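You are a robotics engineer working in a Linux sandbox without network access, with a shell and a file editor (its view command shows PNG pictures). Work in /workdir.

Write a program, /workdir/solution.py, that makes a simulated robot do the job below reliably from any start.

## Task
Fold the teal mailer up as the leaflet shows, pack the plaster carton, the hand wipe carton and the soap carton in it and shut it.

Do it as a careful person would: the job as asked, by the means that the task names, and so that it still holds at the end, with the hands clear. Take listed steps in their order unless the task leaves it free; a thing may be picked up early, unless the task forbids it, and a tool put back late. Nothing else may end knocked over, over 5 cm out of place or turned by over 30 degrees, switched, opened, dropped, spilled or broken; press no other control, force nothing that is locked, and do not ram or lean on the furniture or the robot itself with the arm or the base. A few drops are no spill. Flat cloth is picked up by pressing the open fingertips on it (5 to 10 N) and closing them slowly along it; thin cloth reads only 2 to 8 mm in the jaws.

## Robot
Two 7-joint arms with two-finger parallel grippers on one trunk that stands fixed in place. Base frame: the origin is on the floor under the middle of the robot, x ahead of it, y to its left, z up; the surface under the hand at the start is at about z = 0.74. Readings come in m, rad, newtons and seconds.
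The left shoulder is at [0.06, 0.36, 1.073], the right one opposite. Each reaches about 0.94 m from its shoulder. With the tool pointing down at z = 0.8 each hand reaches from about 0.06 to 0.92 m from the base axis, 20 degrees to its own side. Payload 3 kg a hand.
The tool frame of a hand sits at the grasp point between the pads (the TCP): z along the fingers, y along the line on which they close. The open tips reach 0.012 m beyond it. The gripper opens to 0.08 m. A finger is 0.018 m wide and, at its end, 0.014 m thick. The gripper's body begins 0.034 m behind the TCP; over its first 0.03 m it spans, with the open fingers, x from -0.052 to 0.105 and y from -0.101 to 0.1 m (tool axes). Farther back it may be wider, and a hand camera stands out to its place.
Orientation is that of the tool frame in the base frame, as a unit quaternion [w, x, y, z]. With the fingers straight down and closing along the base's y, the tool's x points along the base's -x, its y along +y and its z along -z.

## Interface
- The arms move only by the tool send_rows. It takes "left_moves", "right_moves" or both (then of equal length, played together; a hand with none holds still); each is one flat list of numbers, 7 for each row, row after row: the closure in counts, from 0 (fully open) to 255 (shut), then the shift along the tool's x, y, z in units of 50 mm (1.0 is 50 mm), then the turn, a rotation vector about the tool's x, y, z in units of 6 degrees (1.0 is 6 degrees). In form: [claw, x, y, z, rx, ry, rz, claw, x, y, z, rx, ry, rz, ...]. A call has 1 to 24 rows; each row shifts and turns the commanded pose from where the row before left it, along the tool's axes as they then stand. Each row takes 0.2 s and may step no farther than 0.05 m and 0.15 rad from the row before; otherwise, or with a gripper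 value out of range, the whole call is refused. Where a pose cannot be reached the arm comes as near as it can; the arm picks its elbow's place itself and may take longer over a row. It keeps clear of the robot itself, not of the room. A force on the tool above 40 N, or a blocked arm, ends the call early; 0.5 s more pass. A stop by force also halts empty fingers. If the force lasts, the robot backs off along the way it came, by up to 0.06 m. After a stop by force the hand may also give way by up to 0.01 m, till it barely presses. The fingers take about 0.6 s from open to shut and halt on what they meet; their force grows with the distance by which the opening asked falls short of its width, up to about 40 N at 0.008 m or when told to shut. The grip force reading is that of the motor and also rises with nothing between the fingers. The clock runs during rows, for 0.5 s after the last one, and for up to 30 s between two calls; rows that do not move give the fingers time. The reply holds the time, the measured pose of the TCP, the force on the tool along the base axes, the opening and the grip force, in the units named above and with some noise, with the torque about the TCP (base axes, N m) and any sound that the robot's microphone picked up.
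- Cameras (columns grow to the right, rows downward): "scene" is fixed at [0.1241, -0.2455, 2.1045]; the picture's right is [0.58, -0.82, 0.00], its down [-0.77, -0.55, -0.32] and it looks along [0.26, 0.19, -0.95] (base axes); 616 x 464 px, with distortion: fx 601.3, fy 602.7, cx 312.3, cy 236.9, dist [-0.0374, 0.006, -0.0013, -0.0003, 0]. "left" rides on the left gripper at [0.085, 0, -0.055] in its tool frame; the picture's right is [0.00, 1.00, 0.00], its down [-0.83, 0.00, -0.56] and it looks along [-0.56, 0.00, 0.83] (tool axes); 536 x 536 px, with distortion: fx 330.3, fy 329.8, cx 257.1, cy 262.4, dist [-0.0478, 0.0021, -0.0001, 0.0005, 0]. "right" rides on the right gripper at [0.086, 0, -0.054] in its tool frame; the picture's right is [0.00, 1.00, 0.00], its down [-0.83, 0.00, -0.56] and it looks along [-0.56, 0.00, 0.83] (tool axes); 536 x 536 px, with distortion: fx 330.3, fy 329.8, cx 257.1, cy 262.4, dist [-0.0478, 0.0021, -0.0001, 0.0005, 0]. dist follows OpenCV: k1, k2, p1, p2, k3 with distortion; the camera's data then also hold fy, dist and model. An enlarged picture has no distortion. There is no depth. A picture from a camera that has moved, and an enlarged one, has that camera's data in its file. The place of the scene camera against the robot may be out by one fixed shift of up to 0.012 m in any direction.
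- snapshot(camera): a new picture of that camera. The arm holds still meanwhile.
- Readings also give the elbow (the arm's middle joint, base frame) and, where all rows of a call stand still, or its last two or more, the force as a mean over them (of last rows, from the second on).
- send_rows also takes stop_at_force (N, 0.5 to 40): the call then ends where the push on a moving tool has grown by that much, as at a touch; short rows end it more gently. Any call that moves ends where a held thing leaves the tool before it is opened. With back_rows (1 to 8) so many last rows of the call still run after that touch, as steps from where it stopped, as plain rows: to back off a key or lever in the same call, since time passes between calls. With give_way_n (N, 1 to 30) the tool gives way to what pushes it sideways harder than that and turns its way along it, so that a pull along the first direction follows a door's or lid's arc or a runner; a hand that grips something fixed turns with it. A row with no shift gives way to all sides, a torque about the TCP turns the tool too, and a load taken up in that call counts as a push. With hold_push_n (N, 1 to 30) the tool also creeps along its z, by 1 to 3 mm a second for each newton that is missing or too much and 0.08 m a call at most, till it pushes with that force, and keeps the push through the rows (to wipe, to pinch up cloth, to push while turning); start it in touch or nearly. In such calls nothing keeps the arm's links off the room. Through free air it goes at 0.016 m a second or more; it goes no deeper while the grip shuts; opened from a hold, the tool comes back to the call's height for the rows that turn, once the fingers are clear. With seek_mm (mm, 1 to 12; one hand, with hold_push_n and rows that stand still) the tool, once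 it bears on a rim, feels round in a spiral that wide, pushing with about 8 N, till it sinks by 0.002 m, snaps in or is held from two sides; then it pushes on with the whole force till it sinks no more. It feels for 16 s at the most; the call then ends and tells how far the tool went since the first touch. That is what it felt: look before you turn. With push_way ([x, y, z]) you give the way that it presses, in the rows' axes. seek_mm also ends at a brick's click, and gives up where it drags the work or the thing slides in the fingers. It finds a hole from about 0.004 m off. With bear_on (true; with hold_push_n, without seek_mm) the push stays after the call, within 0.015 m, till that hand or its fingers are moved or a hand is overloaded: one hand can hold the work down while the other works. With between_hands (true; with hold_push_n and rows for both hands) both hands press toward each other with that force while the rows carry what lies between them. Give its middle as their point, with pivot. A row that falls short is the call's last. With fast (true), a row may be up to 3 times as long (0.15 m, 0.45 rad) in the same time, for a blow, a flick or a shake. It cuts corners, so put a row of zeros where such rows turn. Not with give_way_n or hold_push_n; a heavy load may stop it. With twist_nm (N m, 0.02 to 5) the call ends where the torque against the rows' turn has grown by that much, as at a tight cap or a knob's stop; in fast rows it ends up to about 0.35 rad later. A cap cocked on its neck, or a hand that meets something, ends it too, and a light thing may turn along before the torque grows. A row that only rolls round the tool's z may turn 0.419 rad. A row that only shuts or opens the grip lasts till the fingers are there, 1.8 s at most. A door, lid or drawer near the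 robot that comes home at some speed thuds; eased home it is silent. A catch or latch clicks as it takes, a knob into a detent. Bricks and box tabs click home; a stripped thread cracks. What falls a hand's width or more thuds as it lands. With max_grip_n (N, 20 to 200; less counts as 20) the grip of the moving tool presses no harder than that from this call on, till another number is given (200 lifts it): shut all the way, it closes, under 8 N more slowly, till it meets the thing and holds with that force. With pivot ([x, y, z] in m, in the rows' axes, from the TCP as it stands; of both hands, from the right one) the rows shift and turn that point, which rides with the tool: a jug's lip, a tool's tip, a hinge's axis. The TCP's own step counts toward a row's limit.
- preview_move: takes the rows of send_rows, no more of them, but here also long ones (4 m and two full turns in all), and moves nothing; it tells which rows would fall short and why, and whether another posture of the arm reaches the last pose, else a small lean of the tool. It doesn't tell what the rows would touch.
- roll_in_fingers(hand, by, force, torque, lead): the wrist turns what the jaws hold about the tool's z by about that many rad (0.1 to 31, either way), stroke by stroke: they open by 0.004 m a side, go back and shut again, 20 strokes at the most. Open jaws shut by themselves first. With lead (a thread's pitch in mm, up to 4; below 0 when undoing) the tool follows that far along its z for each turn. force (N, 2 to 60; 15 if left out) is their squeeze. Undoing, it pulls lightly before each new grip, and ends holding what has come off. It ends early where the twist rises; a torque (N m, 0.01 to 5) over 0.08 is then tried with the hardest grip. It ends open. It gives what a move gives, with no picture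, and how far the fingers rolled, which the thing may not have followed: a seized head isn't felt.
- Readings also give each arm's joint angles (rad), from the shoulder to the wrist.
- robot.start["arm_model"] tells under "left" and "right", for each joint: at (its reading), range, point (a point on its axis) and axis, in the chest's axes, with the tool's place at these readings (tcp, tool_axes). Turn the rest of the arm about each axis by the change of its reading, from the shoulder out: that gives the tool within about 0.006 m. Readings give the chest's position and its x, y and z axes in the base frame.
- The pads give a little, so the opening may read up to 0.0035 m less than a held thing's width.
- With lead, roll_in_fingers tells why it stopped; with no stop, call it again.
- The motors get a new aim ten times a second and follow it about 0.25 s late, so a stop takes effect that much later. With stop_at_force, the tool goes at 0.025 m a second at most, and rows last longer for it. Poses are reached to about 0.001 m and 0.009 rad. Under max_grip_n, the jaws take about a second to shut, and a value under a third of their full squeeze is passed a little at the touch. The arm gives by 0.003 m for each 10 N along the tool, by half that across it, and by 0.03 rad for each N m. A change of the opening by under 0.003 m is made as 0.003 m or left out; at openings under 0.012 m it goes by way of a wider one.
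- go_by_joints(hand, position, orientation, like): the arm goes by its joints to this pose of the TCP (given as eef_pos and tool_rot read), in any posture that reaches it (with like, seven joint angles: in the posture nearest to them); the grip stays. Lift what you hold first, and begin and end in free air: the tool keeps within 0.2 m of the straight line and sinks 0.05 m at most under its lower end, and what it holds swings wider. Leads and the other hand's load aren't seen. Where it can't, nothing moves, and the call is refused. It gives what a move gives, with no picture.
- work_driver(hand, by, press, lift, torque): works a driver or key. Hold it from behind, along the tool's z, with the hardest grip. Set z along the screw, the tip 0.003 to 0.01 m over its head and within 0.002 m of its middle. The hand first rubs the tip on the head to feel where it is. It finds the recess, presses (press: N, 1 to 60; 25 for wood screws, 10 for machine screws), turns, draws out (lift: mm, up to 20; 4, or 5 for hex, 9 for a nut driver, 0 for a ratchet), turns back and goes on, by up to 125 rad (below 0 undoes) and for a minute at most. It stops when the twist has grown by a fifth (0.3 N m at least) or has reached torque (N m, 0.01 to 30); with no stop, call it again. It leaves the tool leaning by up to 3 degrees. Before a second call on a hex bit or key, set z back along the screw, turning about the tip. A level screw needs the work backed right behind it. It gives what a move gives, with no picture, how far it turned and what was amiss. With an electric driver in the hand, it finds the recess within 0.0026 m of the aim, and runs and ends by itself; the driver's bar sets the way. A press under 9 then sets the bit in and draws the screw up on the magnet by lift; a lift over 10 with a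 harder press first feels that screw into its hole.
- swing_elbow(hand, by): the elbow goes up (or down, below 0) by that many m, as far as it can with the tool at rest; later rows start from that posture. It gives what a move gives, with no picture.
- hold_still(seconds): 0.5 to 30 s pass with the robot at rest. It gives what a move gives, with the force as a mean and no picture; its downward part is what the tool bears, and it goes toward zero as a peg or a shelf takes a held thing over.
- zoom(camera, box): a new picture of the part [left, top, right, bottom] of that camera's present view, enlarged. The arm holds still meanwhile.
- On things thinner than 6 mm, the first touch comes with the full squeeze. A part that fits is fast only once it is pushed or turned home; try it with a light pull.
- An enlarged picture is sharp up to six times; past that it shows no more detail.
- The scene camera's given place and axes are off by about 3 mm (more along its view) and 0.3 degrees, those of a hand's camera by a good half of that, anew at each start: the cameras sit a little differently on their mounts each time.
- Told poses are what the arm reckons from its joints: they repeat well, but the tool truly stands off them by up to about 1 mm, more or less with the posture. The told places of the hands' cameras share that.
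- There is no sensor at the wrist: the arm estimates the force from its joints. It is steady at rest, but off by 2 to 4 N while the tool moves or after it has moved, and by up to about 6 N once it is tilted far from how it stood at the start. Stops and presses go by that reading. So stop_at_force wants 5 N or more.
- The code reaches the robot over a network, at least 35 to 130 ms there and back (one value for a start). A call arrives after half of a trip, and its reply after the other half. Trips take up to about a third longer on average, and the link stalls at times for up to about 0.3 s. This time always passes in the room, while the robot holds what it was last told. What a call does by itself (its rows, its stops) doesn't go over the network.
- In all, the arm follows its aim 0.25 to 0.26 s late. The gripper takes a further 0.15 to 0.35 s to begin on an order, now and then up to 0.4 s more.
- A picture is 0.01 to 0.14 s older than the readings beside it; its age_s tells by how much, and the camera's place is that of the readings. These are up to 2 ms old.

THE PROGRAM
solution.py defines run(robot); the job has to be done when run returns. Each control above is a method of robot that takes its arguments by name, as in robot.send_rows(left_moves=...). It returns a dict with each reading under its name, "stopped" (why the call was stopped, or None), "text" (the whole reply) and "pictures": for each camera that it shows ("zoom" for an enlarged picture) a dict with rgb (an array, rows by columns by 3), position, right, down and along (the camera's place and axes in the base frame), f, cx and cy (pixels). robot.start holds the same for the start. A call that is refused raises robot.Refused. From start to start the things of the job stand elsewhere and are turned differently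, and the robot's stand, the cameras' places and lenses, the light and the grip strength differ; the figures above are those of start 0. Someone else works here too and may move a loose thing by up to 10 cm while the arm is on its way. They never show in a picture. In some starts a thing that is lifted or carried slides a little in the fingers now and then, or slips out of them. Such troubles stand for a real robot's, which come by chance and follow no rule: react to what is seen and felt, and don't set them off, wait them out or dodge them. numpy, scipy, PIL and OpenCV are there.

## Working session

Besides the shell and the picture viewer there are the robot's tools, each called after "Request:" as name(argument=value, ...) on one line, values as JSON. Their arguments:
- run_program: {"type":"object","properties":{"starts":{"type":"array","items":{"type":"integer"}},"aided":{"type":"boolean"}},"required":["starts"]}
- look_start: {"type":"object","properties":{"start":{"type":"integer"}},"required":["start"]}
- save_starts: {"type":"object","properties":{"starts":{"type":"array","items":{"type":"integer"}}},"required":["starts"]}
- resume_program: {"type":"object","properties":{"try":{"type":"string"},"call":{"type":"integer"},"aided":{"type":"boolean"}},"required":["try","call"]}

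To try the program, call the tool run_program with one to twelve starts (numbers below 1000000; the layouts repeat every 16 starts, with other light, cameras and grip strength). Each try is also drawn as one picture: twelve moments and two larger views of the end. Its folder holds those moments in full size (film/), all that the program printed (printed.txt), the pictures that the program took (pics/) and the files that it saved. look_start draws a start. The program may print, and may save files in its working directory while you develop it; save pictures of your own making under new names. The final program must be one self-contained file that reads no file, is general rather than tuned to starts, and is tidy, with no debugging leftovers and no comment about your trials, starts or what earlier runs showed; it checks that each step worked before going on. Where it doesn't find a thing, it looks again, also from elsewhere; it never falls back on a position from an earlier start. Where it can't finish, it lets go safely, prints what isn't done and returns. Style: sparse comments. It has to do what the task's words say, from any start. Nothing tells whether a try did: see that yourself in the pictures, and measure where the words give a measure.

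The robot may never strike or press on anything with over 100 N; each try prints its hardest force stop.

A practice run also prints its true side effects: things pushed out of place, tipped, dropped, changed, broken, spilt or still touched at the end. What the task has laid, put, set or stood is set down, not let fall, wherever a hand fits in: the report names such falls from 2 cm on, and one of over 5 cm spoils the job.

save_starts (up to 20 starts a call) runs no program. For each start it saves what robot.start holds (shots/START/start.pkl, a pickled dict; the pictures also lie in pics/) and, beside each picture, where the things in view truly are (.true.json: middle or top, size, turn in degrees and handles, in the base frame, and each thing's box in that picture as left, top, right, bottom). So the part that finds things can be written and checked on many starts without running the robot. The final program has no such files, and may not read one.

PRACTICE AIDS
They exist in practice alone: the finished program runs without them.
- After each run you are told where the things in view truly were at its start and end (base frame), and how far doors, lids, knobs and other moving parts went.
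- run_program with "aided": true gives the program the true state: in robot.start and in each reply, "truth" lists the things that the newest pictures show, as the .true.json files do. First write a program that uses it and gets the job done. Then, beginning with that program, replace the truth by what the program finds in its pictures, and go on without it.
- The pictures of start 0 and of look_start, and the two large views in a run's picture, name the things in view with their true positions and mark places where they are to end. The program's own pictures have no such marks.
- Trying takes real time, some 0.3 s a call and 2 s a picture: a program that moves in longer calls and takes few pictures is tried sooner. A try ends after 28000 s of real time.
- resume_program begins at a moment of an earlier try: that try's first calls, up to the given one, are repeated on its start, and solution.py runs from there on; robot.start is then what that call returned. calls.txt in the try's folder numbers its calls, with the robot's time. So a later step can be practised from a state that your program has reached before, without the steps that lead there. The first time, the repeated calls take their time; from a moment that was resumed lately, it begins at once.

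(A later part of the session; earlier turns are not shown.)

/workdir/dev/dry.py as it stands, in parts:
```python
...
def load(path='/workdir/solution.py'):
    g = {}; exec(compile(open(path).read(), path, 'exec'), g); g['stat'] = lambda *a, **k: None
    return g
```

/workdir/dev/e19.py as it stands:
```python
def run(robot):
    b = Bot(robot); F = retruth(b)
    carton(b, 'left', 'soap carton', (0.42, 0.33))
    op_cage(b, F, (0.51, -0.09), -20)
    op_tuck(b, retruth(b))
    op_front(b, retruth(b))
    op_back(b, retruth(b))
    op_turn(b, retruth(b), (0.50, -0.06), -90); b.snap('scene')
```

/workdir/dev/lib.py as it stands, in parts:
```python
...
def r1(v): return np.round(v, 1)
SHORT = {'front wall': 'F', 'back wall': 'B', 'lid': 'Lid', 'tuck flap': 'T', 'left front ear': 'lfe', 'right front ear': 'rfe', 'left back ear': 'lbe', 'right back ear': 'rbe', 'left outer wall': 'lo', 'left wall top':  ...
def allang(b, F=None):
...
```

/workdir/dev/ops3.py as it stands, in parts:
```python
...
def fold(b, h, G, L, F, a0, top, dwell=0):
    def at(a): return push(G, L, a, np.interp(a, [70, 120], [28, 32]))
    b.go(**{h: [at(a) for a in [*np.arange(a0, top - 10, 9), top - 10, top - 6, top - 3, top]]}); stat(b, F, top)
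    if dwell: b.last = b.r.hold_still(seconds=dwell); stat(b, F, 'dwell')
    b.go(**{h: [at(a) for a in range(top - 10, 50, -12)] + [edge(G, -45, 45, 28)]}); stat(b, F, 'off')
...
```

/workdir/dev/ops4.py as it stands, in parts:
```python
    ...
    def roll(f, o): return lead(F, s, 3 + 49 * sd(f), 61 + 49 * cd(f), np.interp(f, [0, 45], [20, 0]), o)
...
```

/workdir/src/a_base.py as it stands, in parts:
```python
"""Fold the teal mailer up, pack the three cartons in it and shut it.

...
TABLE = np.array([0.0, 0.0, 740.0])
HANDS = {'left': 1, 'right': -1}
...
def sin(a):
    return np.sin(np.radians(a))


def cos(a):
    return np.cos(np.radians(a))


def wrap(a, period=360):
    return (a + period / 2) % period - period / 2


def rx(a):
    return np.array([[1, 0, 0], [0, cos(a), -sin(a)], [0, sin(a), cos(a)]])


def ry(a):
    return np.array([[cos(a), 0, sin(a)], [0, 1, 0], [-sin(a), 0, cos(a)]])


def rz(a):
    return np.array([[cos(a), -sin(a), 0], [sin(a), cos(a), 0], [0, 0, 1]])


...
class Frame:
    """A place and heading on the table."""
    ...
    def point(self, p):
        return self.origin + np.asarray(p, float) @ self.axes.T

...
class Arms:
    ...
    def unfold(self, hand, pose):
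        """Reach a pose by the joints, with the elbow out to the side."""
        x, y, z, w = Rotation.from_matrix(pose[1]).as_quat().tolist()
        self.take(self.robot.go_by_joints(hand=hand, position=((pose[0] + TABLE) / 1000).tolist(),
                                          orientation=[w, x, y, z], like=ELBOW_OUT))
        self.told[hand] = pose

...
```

View /workdir/tmp/a.png

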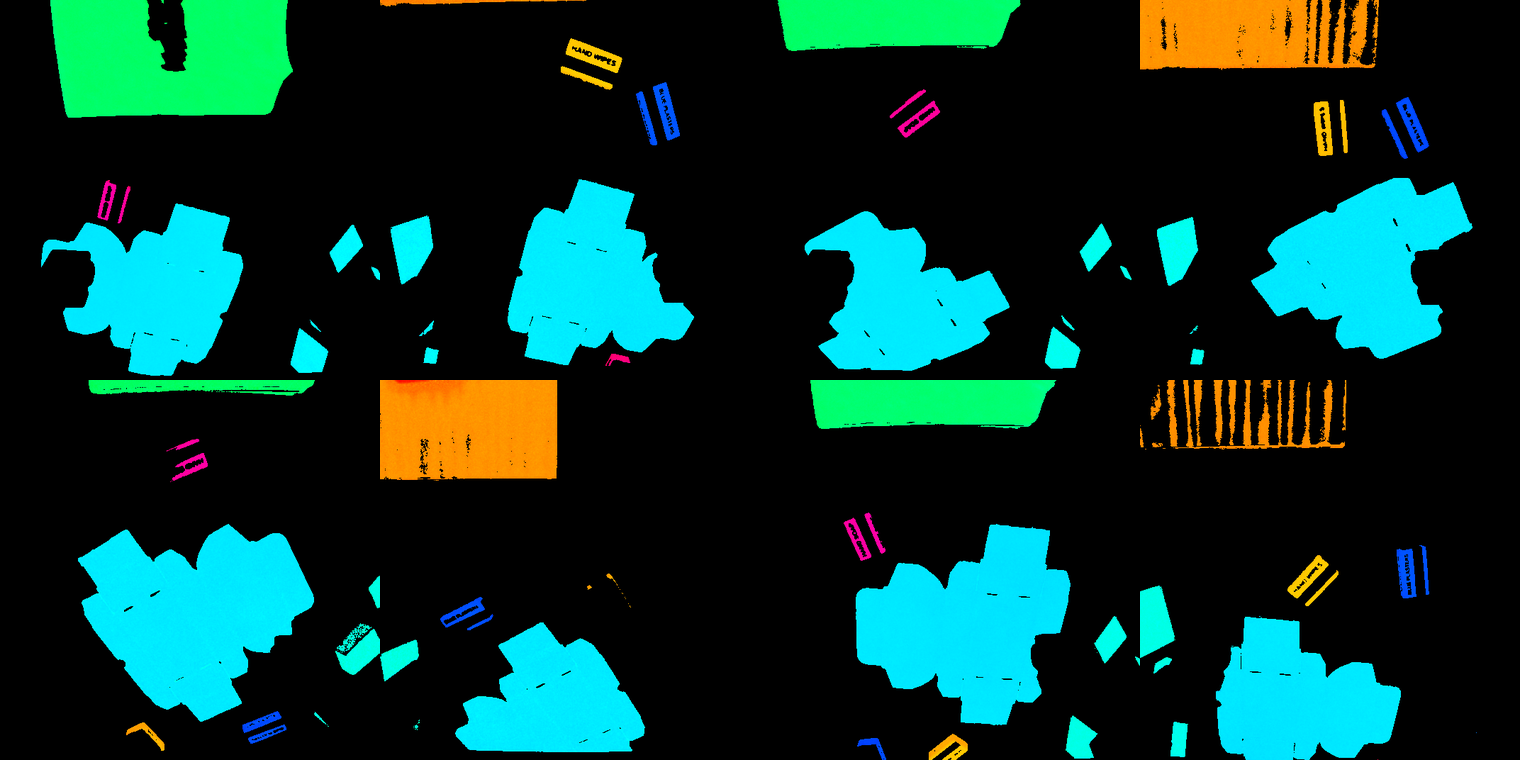

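```bash
cd /workdir && cat > src/b_vision.py <<'E'
# name: (length, width, hue)
CARTONS = {'plaster carton': (90, 46, 221), 'hand wipe carton': (85, 48, 49), 'soap carton': (72, 44, 326)}
CARTON_HEIGHT = 17
SIDES = (1, -1)


def cut_pattern():
    """name: (parent, a point of the crease on one of the axes, outline in the flat blank)."""
    def mirror(half):
        return half + [(-x, y) for x, y in half[::-1]]

    tuck_corner = [(66 + 20 * cos(a), 263.5 + 20 * sin(a)) for a in (0, 30, 60, 90)]
    panels = {'floor': (None, None, mirror([(100.7, -59), (100.7, 59)])),
              'front': ('floor', (0, -59), mirror([(97.3, -59), (97.3, -117), (10, -117), (7, -110), (1, -107)])),
              'back': ('floor', (0, 59), mirror([(97.3, 59), (97.3, 117)])),
              'lid': ('back', (0, 117), mirror([(89.5, 117), (89.5, 231.6)])),
              'tuck': ('lid', (0, 231.6), mirror([(86, 231.6)] + tuck_corner))}
    ear = [(97.3, 62.5), (149, 62.5), (153, 66), (153, 101), (128, 114), (97.3, 116)]
    wing = [(89.5, 120.5), (100, 124), (112, 133), (126, 149), (140, 169), (140, 208), (89.5, 226)]
    for s in SIDES:
        for name, parent, outline in (
                ('front ear', 'front', [(x, -y) for x, y in ear]), ('back ear', 'back', ear), ('wing', 'lid', wing),
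                ('outer', 'floor', [(100.7, -61), (158.7, -61), (158.7, 61), (100.7, 61)]),
                ('top', ('outer', s), [(158.7, -57.5), (165.6, -57.2), (165.6, 57.2), (158.7, 57.5)]),
                ('inner', ('top', s), [(165.6, -57.2), (223.5, -54), (223.5, 54), (165.6, 57.2)])):
            panels[name, s] = parent, (s * outline[0][0], 0), [(s * x, y) for x, y in outline]
    return panels


class Pattern:
    """The flat blank as a map of its panels and as points along their rims."""

    def __init__(self):
        self.panels = cut_pattern()
        self.names = list(self.panels)
        self.outlines = [np.array(outline, float) for _, _, outline in self.panels.values()]
        self.map = np.full((1300, 1300), -1, np.int16)
        for index, outline in enumerate(self.outlines):
            cv2.fillPoly(self.map, [np.int32(16 * (2 * outline + 650))], index, shift=4)
        rims = []
        for index, outline in enumerate(self.outlines):
            turn = np.sign(cv2.contourArea(np.float32(outline), oriented=True))
            for a, b in zip(outline, np.roll(outline, -1, axis=0)):
                length = np.linalg.norm(b - a)
                along, n = (b - a) / length, int(length / 5)
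                rims += [(index, *(a + (b - a) * (k + 0.5) / n), 0, *along, 0, turn * along[1], -turn * along[0], 0)
                         for k in range(n)]
        rims = np.array(rims)
        self.owner, self.point, self.along, self.out = rims[:, 0].astype(int), rims[:, 1:4], rims[:, 4:7], rims[:, 7:]
        self.neighbour = self.panel_at(self.point + 0.9 * self.out)

    def panel_at(self, points):
        column, row = np.moveaxis(np.clip(2 * points[..., :2] + 650.5, 0, 1299).astype(int), -1, 0)
        return self.map[row, column]


PATTERN = Pattern()


class Mailer:
    """Where the mailer lies and how far each crease is folded."""

    def __init__(self, frame, fold=None):
        self.frame, self.fold = frame, dict(fold or dict.fromkeys(PATTERN.names[1:], 0.0))

    def changed(self, shift=(0, 0, 0), folds=()):
        x, y, _ = self.frame.origin
        return Mailer(Frame(x + shift[0], y + shift[1], self.frame.yaw + shift[2]), {**self.fold, **dict(folds)})

    def placed(self):
        """For each panel, the axes and origin that carry its middle plane from the flat blank into the room."""
        placed = {'floor': (self.frame.axes, self.frame.point((0, 0, 1.5)))}
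        for name, angle in self.fold.items():
            parent, (x, y), _ = PATTERN.panels[name]
            axes, origin = placed[parent]
            turned = axes @ (rx(np.sign(y) * angle) if y else ry(-np.sign(x) * angle))
            placed[name] = turned, origin + (axes - turned) @ (x, y, 0)
        return [np.array(part) for part in zip(*placed.values())]

    def outlines(self):
        return [origin + outline @ axes[:, :2].T for outline, axes, origin in zip(PATTERN.outlines, *self.placed())]

    def rims(self, view):
        """The rim points that a view shows: their numbers, the faces they lie on, pixels, outward normals, spacing."""
        axes, origins = self.placed()
        own = axes[PATTERN.owner]
        points = origins[PATTERN.owner] + np.einsum('nij,nj->ni', own, PATTERN.point)
        face = 1.5 * np.sign(np.einsum('ni,ni->n', view.place - points, own[:, :, 2]))
        points += face[:, None] * own[:, :, 2]
        eye = np.einsum('pi,pij->pj', view.place - origins, axes)[:, None]
        rays = (points - view.place) @ axes
        part = -eye[..., 2] / (rays[..., 2] + 1e-9)
        panel = np.arange(len(axes))[:, None]
        hidden = (PATTERN.panel_at(eye + part[..., None] * rays) == panel) & (part > 0) & (part < 0.997)
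        hidden = (hidden & (panel != PATTERN.owner)).any(axis=0)
        pixels = view.project(points)
        along, out = (view.project(points + np.einsum('nij,nj->ni', own, way)) - pixels
                      for way in (PATTERN.along, PATTERN.out))
        spacing = np.linalg.norm(along, axis=1) + 1e-9
        normals = along[:, ::-1] * [1, -1] / spacing[:, None]
        normals *= np.sign(np.einsum('ni,ni->n', normals, out))[:, None]
        keep = np.flatnonzero(~hidden & (PATTERN.neighbour < 0) & (sample(view.clear, pixels) > 0))
        return keep, face[keep], pixels[keep], normals[keep], spacing[keep]

    def rim_points(self, numbers, faces):
        axes, origins = self.placed()
        owner = PATTERN.owner[numbers]
        return origins[owner] + np.einsum('nij,nj->ni', axes[owner], PATTERN.point[numbers] + np.outer(faces, (0, 0, 1)))


def sample(image, pixels):
    if not pixels.size:
        return np.zeros(pixels.shape[:-1] + image.shape[2:])
    flat = np.float32(pixels).reshape(len(pixels), -1, 2)
    return cv2.remap(image, flat, None, cv2.INTER_LINEAR).reshape(pixels.shape[:-1] + image.shape[2:])


class View:
    """A hand camera's picture, taken with the jaws open."""

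    def __init__(self, picture, hand, mount):
        self.hand = hand
        self.told = 1000 * np.array(picture['position']) - TABLE, np.column_stack(
            [picture['right'], picture['down'], picture['along']])
        self.remount(mount)
        self.focus = np.array([picture['f'], picture.get('fy', picture['f'])])
        self.middle, self.dist = np.array([picture['cx'], picture['cy']]), picture.get('dist', np.zeros(5))
        rgb = picture['rgb'].astype(np.float32)
        bright, dim = rgb.max(axis=2), rgb.min(axis=2)
        self.rgb = rgb = rgb * np.float32(0.55 / np.median(rgb[(dim > 0.75 * bright) & (bright > 60)], axis=0))
        self.hsv = cv2.cvtColor(cv2.GaussianBlur(rgb, (0, 0), 0.7), cv2.COLOR_RGB2HSV)
        x, y = np.moveaxis((np.dstack(np.indices(rgb.shape[:2])[::-1]) - self.middle) / self.focus, 2, 0)
        fingers = (y > 0.23) & (abs(x) > 0.32) | (y > 0.71)
        self.clear = cv2.erode(np.uint8(~fingers), np.ones((7, 7)), borderValue=0)
        self.teal = cv2.GaussianBlur(np.maximum(rgb[..., 1:].min(axis=2) - rgb[..., 0], 0), (0, 0), 0.7)
        self.blot = (self.coloured(187, 16, 0.3) * self.clear)[::2, ::2]

    def remount(self, mount):
        """Apply the camera's own shift and turn on its mount."""
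        place, axes = self.told
        self.place = place + axes @ mount[:3]
        self.axes = axes @ Rotation.from_rotvec(mount[3:], degrees=True).as_matrix()

    def coloured(self, hue, spread, saturation):
        h, s, v = np.moveaxis(self.hsv, 2, 0)
        return np.uint8((abs(wrap(h - hue)) < spread) & (s > saturation) & (v > 0.05))

    def project(self, points):
        local = (points - self.place) @ self.axes
        x, y = np.moveaxis(np.clip(local[..., :2] / np.maximum(local[..., 2:], 1), -2, 2), -1, 0)
        (k1, k2, p1, p2, k3), rr = self.dist, x * x + y * y
        scale = 1 + rr * (k1 + rr * (k2 + rr * k3))
        return self.middle + self.focus * np.stack([x * scale + 2 * p1 * x * y + p2 * (rr + 2 * x * x),
                                                    y * scale + 2 * p2 * x * y + p1 * (rr + 2 * y * y)], axis=-1)

    def ground(self, pixels, z=0):
        flat = cv2.undistortPoints(((pixels - self.middle) / self.focus)[:, None], np.eye(3), np.array(self.dist))[:, 0]
        rays = np.column_stack([flat, np.ones(len(flat))]) @ self.axes.T
        return self.place + rays * (z - self.place[2]) / np.minimum(rays[:, 2:], -1e-3)


def mismatch(mailer, views):
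    """How much the mailer's silhouette differs from the teal in the views, as a part of its area."""
    outlines, wrong, area = mailer.outlines(), 0, 1
    ends = np.cumsum([len(outline) for outline in outlines])[:-1]
    for view in views:
        drawn = np.zeros_like(view.blot)
        for polygon in np.split(np.int32(8 * view.project(np.vstack(outlines))), ends):
            cv2.fillPoly(drawn, [polygon], 1, shift=4)
        wrong += cv2.countNonZero((drawn & view.clear[::2, ::2]) ^ view.blot)
        area += cv2.countNonZero(view.blot)
    return wrong / area


def shuffle(mailer, views, steps):
    """Shift and turn the mailer for as long as its silhouette fits better."""
    best = mismatch(mailer, views)
    for step in steps:
        while True:
            tries = [mailer.changed(way * step * [1, 1, 0.4]) for way in np.vstack([np.eye(3), -np.eye(3)])]
            costs = [mismatch(other, views) for other in tries]
            if min(costs) >= best:
                break
            best, mailer = min(costs), tries[np.argmin(costs)]
    return mailer


def search(mailer, views):
    """Find the mailer, folded as it is, anywhere in the views."""
    blobs = []
    for view in views:
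        count, labels, sizes, _ = cv2.connectedComponentsWithStats(view.blot)
        if count > 1:
            blobs.append(view.ground(2.0 * np.argwhere(labels == 1 + sizes[1:, 4].argmax())[:, ::-1]))
    if not blobs:
        return mailer
    middle = np.median(np.vstack(blobs), axis=0)
    own = mailer.frame.local(np.vstack(mailer.outlines()).mean(axis=0))
    tries = [shuffle(Mailer(Frame(*(middle - rz(yaw) @ own)[:2], yaw), mailer.fold), views, (32, 16))
             for yaw in range(0, 360, 30)]
    return shuffle(min(tries, key=lambda other: mismatch(other, views)), views, (8, 4, 2))


def match_rims(mailer, view, reach):
    """Follow each rim point's normal to the place where the teal ends."""
    numbers, faces, pixels, normals, spacing = mailer.rims(view)
    offsets = np.arange(-reach - 0.5, reach + 0.6, 0.5)
    profile = sample(view.teal, pixels[:, None] + offsets[:, None] * normals[:, None])
    drop = np.maximum(profile[:, :-2] - profile[:, 2:], 0) / (profile.max(axis=1, keepdims=True) + 0.03)
    offsets = offsets[1:-1]
    peak = offsets[(drop * np.exp(-(offsets / reach) ** 2)).argmax(axis=1)]
    near = drop ** 2 * (abs(offsets - peak[:, None]) <= 1.5) + 1e-12
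    found = pixels + normals * (near @ offsets / near.sum(axis=1))[:, None]
    weights = np.clip(drop.max(axis=1) / 0.1 - 0.5, 0, 1) * np.minimum(spacing, 1)
    return numbers, faces, found, normals, weights


def rim_misses(mailer, view, match):
    numbers, faces, found, normals, weights = match
    return weights * np.einsum('ni,ni->n', view.project(mailer.rim_points(numbers, faces)) - found, normals)


def calibrate(blank, views):
    """Fit the flat blank's place together with how both cameras sit on their mounts."""
    def unpack(numbers):
        mounts = dict(zip(HANDS, numbers[3:].reshape(2, 6) * [2, 2, 2, 0.2, 0.2, 0.2]))
        for view in views:
            view.remount(mounts[view.hand])
        return blank.changed(numbers[:3]), mounts

    def misses(numbers):
        mailer = unpack(numbers)[0]
        return np.concatenate([rim_misses(mailer, *pair) for pair in zip(views, matches)] + [numbers[3:]])

    numbers = np.zeros(15)
    for reach in (9, 5, 3):
        matches = [match_rims(unpack(numbers)[0], view, reach) for view in views]
        numbers = least_squares(misses, numbers, loss='soft_l1', f_scale=0.5, max_nfev=8).x
    return unpack(numbers)
E
cat > dev/vt.py <<'E'
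import pickle, sys, time, numpy as np
np.set_printoptions(precision=2, suppress=True, linewidth=200)
def lib(*files):
    g = {}; exec(compile('\n'.join(open('/workdir/src/' + f).read() for f in files), 'src', 'exec'), g); return g
def truthframe(truth):
    T = {t['name'].replace('teal mailer ', ''): t for t in truth}
    PIV = {'left outer wall': (-100.7, 0), 'right outer wall': (100.7, 0), 'front wall': (0, -59), 'back wall': (0, 59)}
    FL = {'left wall top': (-158.7, 0), 'right wall top': (158.7, 0), 'left inner wall': (-165.6, 0), 'right inner wall': (165.6, 0), 'lid': (0, 117), 'tuck flap': (0, 231.6)}
    A = [(0, 0)]; B = [T['teal mailer']['centre'][:2]]
    for n, v in {**PIV, **FL}.items():
        if n in T and (n in PIV or T[n]['pivot'][2] < 0.7425): A.append(v); B.append(T[n]['pivot'][:2])
    A = np.array(A); B = 1000 * np.array(B); a = A - A.mean(0); c = B - B.mean(0)
    y = np.arctan2((a[:, 0] * c[:, 1] - a[:, 1] * c[:, 0]).sum(), (a * c).sum()) if len(A) > 2 else np.radians(T['teal mailer']['yaw'])
    return np.r_[B.mean(0) - np.array([[np.cos(y), -np.sin(y)], [np.sin(y), np.cos(y)]]) @ A.mean(0), np.degrees(y)]
E
cat > tmp/t1.py <<'E'
import sys; sys.path.insert(0, '/workdir/dev')
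from vt import *
globals().update(lib('a_base.py', 'b_vision.py'))
RES = []
for s in (0, 3, 6, 10, 15):
    L = pickle.load(open('/workdir/runs/070_start%d/log.pkl' % s, 'rb')); tr = truthframe(sum((l['truth'] for l in L), []))
    t0 = time.time(); V = [View(l['pic'], l['cam'], np.zeros(6)) for l in L if l['cam'] != 'scene']; t1 = time.time()
    m = search(Mailer(Frame(500, 0, 0)), V[:2]); t2 = time.time()
    e = lambda m: np.r_[m.frame.origin[:2] - tr[:2], wrap(m.frame.yaw - tr[2])]
    print(s, 'search', e(m), '%.2f' % mismatch(m, V[:2]), end=' ')
    m, mounts = calibrate(m, V); t3 = time.time()
    print('cal', e(m), mounts['left'], mounts['right'], 't %.1f %.1f %.1f' % (t1 - t0, t2 - t1, t3 - t2))
    o = []
    for v in V:
        ma = match_rims(m, v, 3); r = rim_misses(m, v, ma); o.append('%.2f/%.2f' % (r.mean(), r.std()))
        g = m.frame.local(v.ground(ma[2], 3)); RES += list(zip(ma[0], np.einsum('ni,ni->n', g - PATTERN.point[ma[0]], PATTERN.out[ma[0]])))
    print('   ', *o)
RES = np.array(RES)
for i, n in enumerate(PATTERN.names):
    if isinstance(n, tuple) and n[1] < 0: continue
    print(n, ' '.join('(%.0f,%.0f)%.1f' % (*PATTERN.point[k, :2], np.median(RES[RES[:, 0] == k, 1])) for k in np.flatnonzero(PATTERN.owner == i)[::2] if (RES[:, 0] == k).sum() > 3 and PATTERN.point[k, 0] > 0))
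E
python3 tmp/t1.py
```

```text
0 search [-0.42 -0.18 -0.57] 0.05 cal [ 0.85 -0.49 -0.05] [-1.43  1.17 -0.72 -0.29  0.13 -0.17] [-0.35  4.77 -1.5   0.02 -0.12  0.04] t 1.2 0.7 1.0
    0.23/0.34 0.23/0.31 -0.01/0.57 0.07/0.55 0.04/0.53 0.08/0.60
3 search [1.12 0.64 0.48] 0.05 cal [0.58 0.38 0.2 ] [ 0.43  1.53 -5.37  0.39 -0.05 -0.45] [-0.68 -1.19  3.26  0.06  0.27 -0.12] t 0.6 0.7 0.9
    0.36/0.43 0.18/0.38 0.03/0.47 0.21/0.56 0.15/0.49 0.11/0.64
6 search [-2.78 -0.08 -0.1 ] 0.05 cal [-0.17 -0.21 -0.21] [ 1.42 -0.28 -2.7  -0.23 -0.01  0.04] [-2.07  1.74 -4.99  0.04  0.19  0.23] t 0.6 0.8 1.1
    0.14/0.31 0.25/0.34 0.16/0.57 0.16/0.43 0.12/0.57 0.06/0.43
10 search [ 0.35 -5.33  0.75] 0.04 cal [-0.07 -1.    0.16] [ 1.58 -0.76 -1.77  0.09 -0.11 -0.29] [-0.33  0.77 -2.42  0.11  0.02 -0.35] t 0.9 0.7 0.9
    0.20/0.39 0.27/0.30 0.16/0.57 0.32/0.61 0.11/0.54 0.13/0.54
15 search [1.46 1.2  0.08] 0.04 cal [-0.39 -0.68 -0.26] [-0.17 -1.96  0.47 -0.23  0.12  0.19] [ 2.51 -1.54  0.42 -0.16 -0.19  0.24] t 0.6 0.7 0.9
    0.11/0.39 0.56/0.54 0.35/0.58 0.10/0.49 0.13/0.57 0.18/0.57
floor 
front (97,-62)0.2 (90,-117)0.3 (79,-117)0.4 (69,-117)0.3 (59,-117)0.4 (49,-117)0.4 (38,-117)0.4 (28,-117)0.4 (18,-117)0.2 (8,-114)-1.1
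back (97,62)0.7
lid (90,120)1.1 (87,232)1.1
tuck (86,234)-0.3 (86,245)-0.8 (86,256)-0.8 (85,266)-1.0 (81,275)-0.8 (74,281)-0.3 (63,284)0.3 (53,284)0.6 (43,284)0.6 (33,284)0.5 (23,284)0.6 (13,284)0.6 (3,284)0.5
('front ear', 1) (100,-62)-1.1 (110,-62)-1.5 (121,-62)-1.6 (131,-62)-1.8 (141,-62)-1.7 (151,-64)-0.8 (153,-74)0.0 (153,-84)-0.0 (153,-94)0.0 (150,-102)-1.2 (140,-108)-1.0 (130,-113)-0.7 (120,-114)-0.4 (110,-115)-0.4 (100,-116)-0.1
('back ear', 1) (100,62)-1.2 (110,62)-1.6 (121,62)-1.4 (131,62)-1.5 (141,62)-1.7 (151,64)-1.1 (153,74)-0.2 (153,84)-0.0 (153,94)-0.1 (150,102)-1.1 (140,108)-0.9 (130,113)-0.7 (120,114)-0.3 (110,115)-0.3 (100,116)-0.1
('wing', 1) (92,121)-0.5 (102,126)1.2 (110,132)1.4 (117,139)1.6 (124,147)1.0 (131,156)0.6 (138,166)-0.8 (140,177)-1.2 (140,188)-0.9 (140,200)-1.1 (137,209)-0.1 (127,212)0.1 (117,216)0.0 (107,220)0.1 (97,223)0.1
('outer', 1) (103,-61)-2.5 (114,-61)-2.0 (124,-61)-1.9 (135,-61)-1.8 (146,-61)-1.7 (156,-61)-0.3 (159,58)1.3 (151,61)-0.8 (140,61)-1.8 (130,61)-1.8 (119,61)-1.6 (109,61)-1.9
('top', 1) (162,-57)-0.7
('inner', 1) (168,-57)-0.9 (179,-56)-0.7 (189,-56)-0.6 (200,-55)-0.6 (210,-55)-0.5 (221,-54)-0.6 (224,-46)-0.9 (224,-36)-0.2 (224,-26)-0.2 (224,-15)-0.9 (224,-5)-0.8 (224,5)-0.9 (224,15)-0.9 (224,26)-0.2 (224,36)-0.3 (224,46)-1.0 (221,54)-0.5 (210,55)-0.6 (200,55)-0.4 (189,56)-0.4 (179,56)-0.5 (168,57)-0.7
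```

```bash
cd /workdir && python3 - <<'E'
s = open('src/b_vision.py').read()
s = s.replace("(66 + 20 * cos(a), 263.5 + 20 * sin(a))", "(65.3 + 20 * cos(a), 264 + 20 * sin(a))").replace("[(86, 231.6)] + tuck_corner", "[(85.3, 231.6)] + tuck_corner")
s = s.replace("(97.3, -117), (10, -117), (7, -110), (1, -107)", "(97.3, -117.3), (10.5, -117.3), (7.5, -110), (1, -107)")
s = s.replace("ear = [(97.3, 62.5), (149, 62.5), (153, 66), (153, 101), (128, 114), (97.3, 116)]", "ear = [(97.3, 63), (149, 63), (153, 67), (153, 99.6), (128, 113.4), (97.3, 116)]")
s = s.replace("wing = [(89.5, 120.5), (100, 124), (112, 133), (126, 149), (140, 169), (140, 208), (89.5, 226)]", "wing = [(89.5, 120.5), (100.5, 123), (113, 132), (127, 148.5), (139, 168), (139, 208.4), (89.5, 226)]")
s = s.replace("[(100.7, -61), (158.7, -61), (158.7, 61), (100.7, 61)]", "[(100.7, -60.4), (158.7, -60.4), (158.7, 60.4), (100.7, 60.4)]")
s = s.replace("[(158.7, -57.5), (165.6, -57.2), (165.6, 57.2), (158.7, 57.5)]", "[(158.7, -57), (165.6, -56.6), (165.6, 56.6), (158.7, 57)]").replace("[(165.6, -57.2), (223.5, -54), (223.5, 54), (165.6, 57.2)]", "[(165.6, -56.6), (222.8, -53.5), (222.8, 53.5), (165.6, 56.6)]")
s = s.replace("    weights = np.clip(drop.max(axis=1) / 0.1 - 0.5, 0, 1) * np.minimum(spacing, 1)\n", "    beyond = sample(view.teal, found + 4 * normals) / (profile.max(axis=1) + 0.03)\n    weights = np.clip(drop.max(axis=1) / 0.1 - 0.5, 0, 1) * np.minimum(spacing, 1) * np.clip(1.2 - beyond, 0.3, 1)\n")
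s += '''

def carton_patch(name, view, span, z):
    """The pixels of a carton's colour that lie together, and where they would be at the height z."""
    mask = cv2.morphologyEx(view.coloured(CARTONS[name][2], 12, 0.22), cv2.MORPH_OPEN, np.ones((2, 2), np.uint8))
    pixels = np.argwhere(mask)[:, ::-1] - 0.5
    points = view.ground(pixels, z) if len(pixels) else np.zeros((0, 3))
    keep = (points[:, 0] > 230) & (points[:, 0] < 900) & (points[:, 1] > span[0] - 20) & (points[:, 1] < span[1] + 150)
    pixels, points = pixels[keep], points[keep]
    if len(points) < 60:
        return None
    some = points[::len(points) // 60]
    middle = some[(np.linalg.norm(some[:, None] - some, axis=2) < 45).sum(axis=1).argmax()]
    for _ in range(3):
        keep = np.linalg.norm(points - middle, axis=1) < 72
        middle = points[keep].mean(axis=0)
    return pixels[keep], points[keep]


def find_carton(name, views, span, bottom=0):
    """The place of a carton that lies flat at the height bottom, and how badly it fits the best view."""
    length, width, _ = CARTONS[name]
    corners = np.array([(x * length / 2, y * width / 2, bottom + z) for x in SIDES for y in SIDES
                        for z in (0, CARTON_HEIGHT)])
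    ways = np.array([(cos(a), sin(a)) for a in range(0, 360, 10)]).T
    best = None, np.inf
    for view in views:
        patch = carton_patch(name, view, span, bottom + CARTON_HEIGHT)
        if patch is None:
            continue
        (x, y), (a, b), yaw = cv2.minAreaRect(np.float32(patch[1][:, :2]))
        extent, scale = (patch[0] @ ways).max(axis=0), np.linalg.norm(patch[1][0] - view.place) / view.focus[0]
        fit = least_squares(lambda n: scale * ((view.project(Frame(*n).point(corners)) @ ways).max(axis=0) - extent),
                            (x, y, yaw + 90 * (a < b)), loss='soft_l1')
        if np.abs(fit.fun).mean() < best[1]:
            best = Frame(*fit.x), np.abs(fit.fun).mean()
    return best


def table_end(view, side):
    """How far the bare table reaches along y on one side: to its edge or to the tape."""
    ys = side * np.arange(120.0, 680, 2)
    pixels = view.project(np.array([[(x, y, 0) for x in range(420, 760, 5)] for y in ys]))
    bare = (sample(view.clear, pixels) > 0) & (sample(cv2.dilate(view.blot, np.ones((5, 5))), pixels / 2) == 0)
    colours = np.log(sample(view.rgb, pixels) + 0.02)
    for k in range(len(ys) - 4):
        both = bare[k] & bare[k + 4]
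        if both.sum() > 40 and np.median(np.abs(colours[k + 4] - colours[k])[both].max(axis=1)) > 0.1:
            return ys[k + 3]
    return None
'''
open('src/b_vision.py', 'w').write(s)
E
cat > tmp/t2.py <<'E'
import sys; sys.path.insert(0, '/workdir/dev')
from vt import *
globals().update(lib('a_base.py', 'b_vision.py'))
for s in (0, 3, 6, 10, 15):
    L = pickle.load(open('/workdir/runs/070_start%d/log.pkl' % s, 'rb')); TT = sum((l['truth'] for l in L), []); tr = truthframe(TT); T = {t['name']: t for t in TT}
    V = [View(l['pic'], l['cam'], np.zeros(6)) for l in L if l['cam'] != 'scene']
    m = search(Mailer(Frame(500, 0, 0)), V[:2]); e = lambda m: np.r_[m.frame.origin[:2] - tr[:2], wrap(m.frame.yaw - tr[2])]
    m, mounts = calibrate(m, V); span = table_end(V[1], -1), table_end(V[0], 1)
    print(s, 'cal', e(m), mounts['left'], mounts['right'], span, span[1] - span[0])
    for n in CARTONS:
        o = []
        for v in V:
            f, r = find_carton(n, [v], span); o.append('-' if f is None else '%s r%.1f' % (np.r_[f.origin[:2] - 1000 * np.array(T[n]['centre'][:2]), wrap(f.yaw - T[n]['yaw'], 180)].round(1), r))
        print('   ', n[:5], *o)
for s in range(16):
    import json
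    T = {}
    for c in ('scene', 'left', 'right'): T.update({t['name']: t for t in json.load(open('/workdir/shots/%d/pics/000_%s.true.json' % (s, c)))['things']})
    l = T.get('mailer leaflet'); print(s, l and (l['centre'], l['size'], l['yaw'], l['tilt']), *[(T[n]['centre'][:2], T[n]['yaw']) for n in ['teal mailer', *CARTONS] if n in T])
E
python3 tmp/t2.py
```

```text
0 cal [ 0.83 -0.6  -0.03] [-1.34  2.57 -0.43 -0.14  0.09 -0.21] [-0.76  5.48 -1.02  0.1  -0.07  0.06] (np.float64(-580.0), np.float64(220.0)) 800.0
    plast - [-2.3  0.1  0.4] r0.6 - [ 1.3 -2.4 -0. ] r0.5 [ 2.  -3.7 -1. ] r1.4 -
    hand  - [-0.3 -0.5  0.3] r0.5 - [ 3.4 -2.9  0.9] r0.6 [  5.1 -10.4 -10.3] r2.7 -
    soap  [-0.2 -1.3  0.9] r1.1 [-9.9 -6.  48.5] r15.3 [3.4 1.7 0.5] r0.8 - [ 1.9 -1.5 -1.6] r3.9 [0.1 1.7 0.4] r0.8
3 cal [0.74 0.26 0.2 ] [-0.06  1.18 -4.7   0.31 -0.01 -0.35] [-0.49 -1.14  3.72  0.06  0.26 -0.17] (np.float64(-530.0), np.float64(270.0)) 800.0
    plast - [-0.7 -0.  -0.2] r0.5 - [ 2.1 -0.1  0.2] r0.6 [ 20.4  -4.1 -30.1] r11.3 -
    hand  - [ 0.5 -0.3  0.5] r0.5 - [3.8 0.  0.1] r1.1 [ 3.3 -4.2  2.6] r1.2 -
    soap  [ 1.6 -0.6  0.2] r0.7 [-0.5  5.9 -0.6] r9.8 [-4.1  0.7 53.3] r6.2 - [ 3.8 -0.7  1.8] r3.7 [1.9 9.5 1.8] r2.5
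6 cal [-0.17 -0.43 -0.25] [ 1.31  0.06 -2.67 -0.22 -0.03  0.09] [-1.83  0.73 -4.03 -0.06  0.14  0.31] (np.float64(-478.0), np.float64(320.0)) 798.0
    plast - [-2.5  1.5 -0.9] r0.6 - [-0.1 -0.7 -0.9] r0.7 [ 0.4 -3.3 -1.5] r1.1 [26.3 79.6 83.8] r47.0
    hand  - [-1.   0.8 -0.6] r0.7 - [ 2.6 -1.7  2. ] r1.7 [  2.9 -10.5  -0.2] r1.9 [16.3 40.4 82.9] r26.3
    soap  [ 1.  -0.4  0.3] r0.5 - [ 4.5  3.5 -0.3] r2.2 - - [ 1.1  2.9 -0.1] r1.6
10 cal [-0.06 -0.78  0.17] [ 0.87 -0.14 -1.55  0.17 -0.02 -0.25] [-0.62 -0.26 -1.5  -0.04  0.09 -0.39] (np.float64(-428.0), np.float64(370.0)) 798.0
    plast [ 3.3 -4.2  1.3] r1.7 [0.2 0.6 0.1] r3.2 - [4.2 0.9 0.2] r0.8 [ 3.6 -4.4  1. ] r1.6 [1.5 4.3 1.7] r10.6
    hand  [ 4.1 -0.6 -3. ] r4.9 [-1.8 -0.6  2. ] r5.2 - [ 1.5 -0.5  0.2] r0.8 [ 4.4 -2.3 -4.7] r2.8 -
    soap  [ 0.3 -1.7 -0.3] r2.3 - [ 2.3  2.6 -0.2] r2.1 - - [1.2 4.5 2.9] r1.3
15 cal [-0.19 -0.92 -0.32] [ 1.07 -0.65  0.58 -0.1  -0.02  0.21] [ 1.76 -0.04  0.34  0.03 -0.11  0.33] (np.float64(-480.0), np.float64(320.0)) 800.0
    plast [-3.  -0.6 -2.9] r11.1 [-1.6  2.1 -1.1] r0.5 - [ 0.5 -0.6 -5.1] r4.3 [ 27.4 -50.  -20.8] r22.3 -
    hand  [-0.8 -3.  -0.7] r3.2 [-0.5  1.  -0.6] r0.4 - [-0.9 -1.2 -0.1] r0.6 [-0.2 -3.6 -0.1] r0.5 -
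    soap  [ 0.5 -0.  -0.5] r0.6 - [ 0.9 -0.  -0.8] r0.7 - [ 0.8  0.2 -1.5] r1.9 [ 4.4  1.6 -9.8] r8.8
0 None ([0.519, -0.082], 75.0) ([0.383, -0.421], 111.0) ([0.496, -0.496], 161.0) ([0.415, 0.149], 72.0)
1 None ([0.543, -0.048], 116.0) ([0.426, -0.449], -25.0) ([0.558, -0.341], 172.0) ([0.393, 0.213], -142.0)
2 None ([0.531, -0.167], 8.0) ([0.41, -0.396], -55.0) ([0.604, -0.377], -104.0) ([0.355, 0.201], 92.0)
3 None ([0.466, -0.084], -95.0) ([0.374, -0.377], -62.0) ([0.607, -0.408], 44.0) ([0.61, 0.153], -102.0)
4 None ([0.492, -0.251], -71.0) ([0.437, -0.51], -141.0) ([0.335, -0.358], 128.0) ([0.343, 0.065], 94.0)
5 None ([0.537, 0.024], -98.0) ([0.382, -0.226], -114.0) ([0.523, -0.311], -146.0) ([0.386, 0.25], -46.0)
6 ([0.869, -0.056, 0.873], [0.42, 0.193, 0.265], -91.0, 0) ([0.467, -0.154], 28.0) ([0.4, -0.401], 119.0) ([0.525, -0.401], -84.0) ([0.497, 0.302], -145.0)
7 None ([0.449, -0.073], -60.0) ([0.388, -0.347], -44.0) ([0.627, -0.317], -43.0) ([0.631, 0.228], 107.0)
8 None ([0.533, -0.064], 48.0) ([0.389, -0.408], 109.0) ([0.491, -0.402], -72.0) ([0.397, 0.225], 8.0)
9 None ([0.554, 0.095], 179.0) ([0.367, -0.261], -8.0) ([0.59, -0.272], 105.0) ([0.418, 0.295], 47.0)
10 None ([0.51, 0.03], -59.0) ([0.722, -0.198], -153.0) ([0.451, -0.237], -57.0) ([0.539, 0.354], -158.0)
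11 None ([0.522, 0.083], -87.0) ([0.392, -0.173], -124.0) ([0.565, -0.211], 16.0) ([0.399, 0.323], 144.0)
12 None ([0.569, 0.09], -17.0) ([0.465, -0.186], -11.0) ([0.658, -0.238], -52.0) ([0.441, 0.366], 22.0)
13 None ([0.502, -0.188], -4.0) ([0.44, -0.409], 51.0) ([0.551, -0.38], -34.0) ([0.475, 0.255], -96.0)
14 None ([0.499, 0.003], -126.0) ([0.698, -0.302], -149.0) ([0.509, -0.393], 152.0) ([0.516, 0.302], -92.0)
15 None ([0.655, 0.027], 85.0) ([0.376, -0.29], -79.0) ([0.555, -0.274], -132.0) ([0.409, 0.231], 110.0)
```

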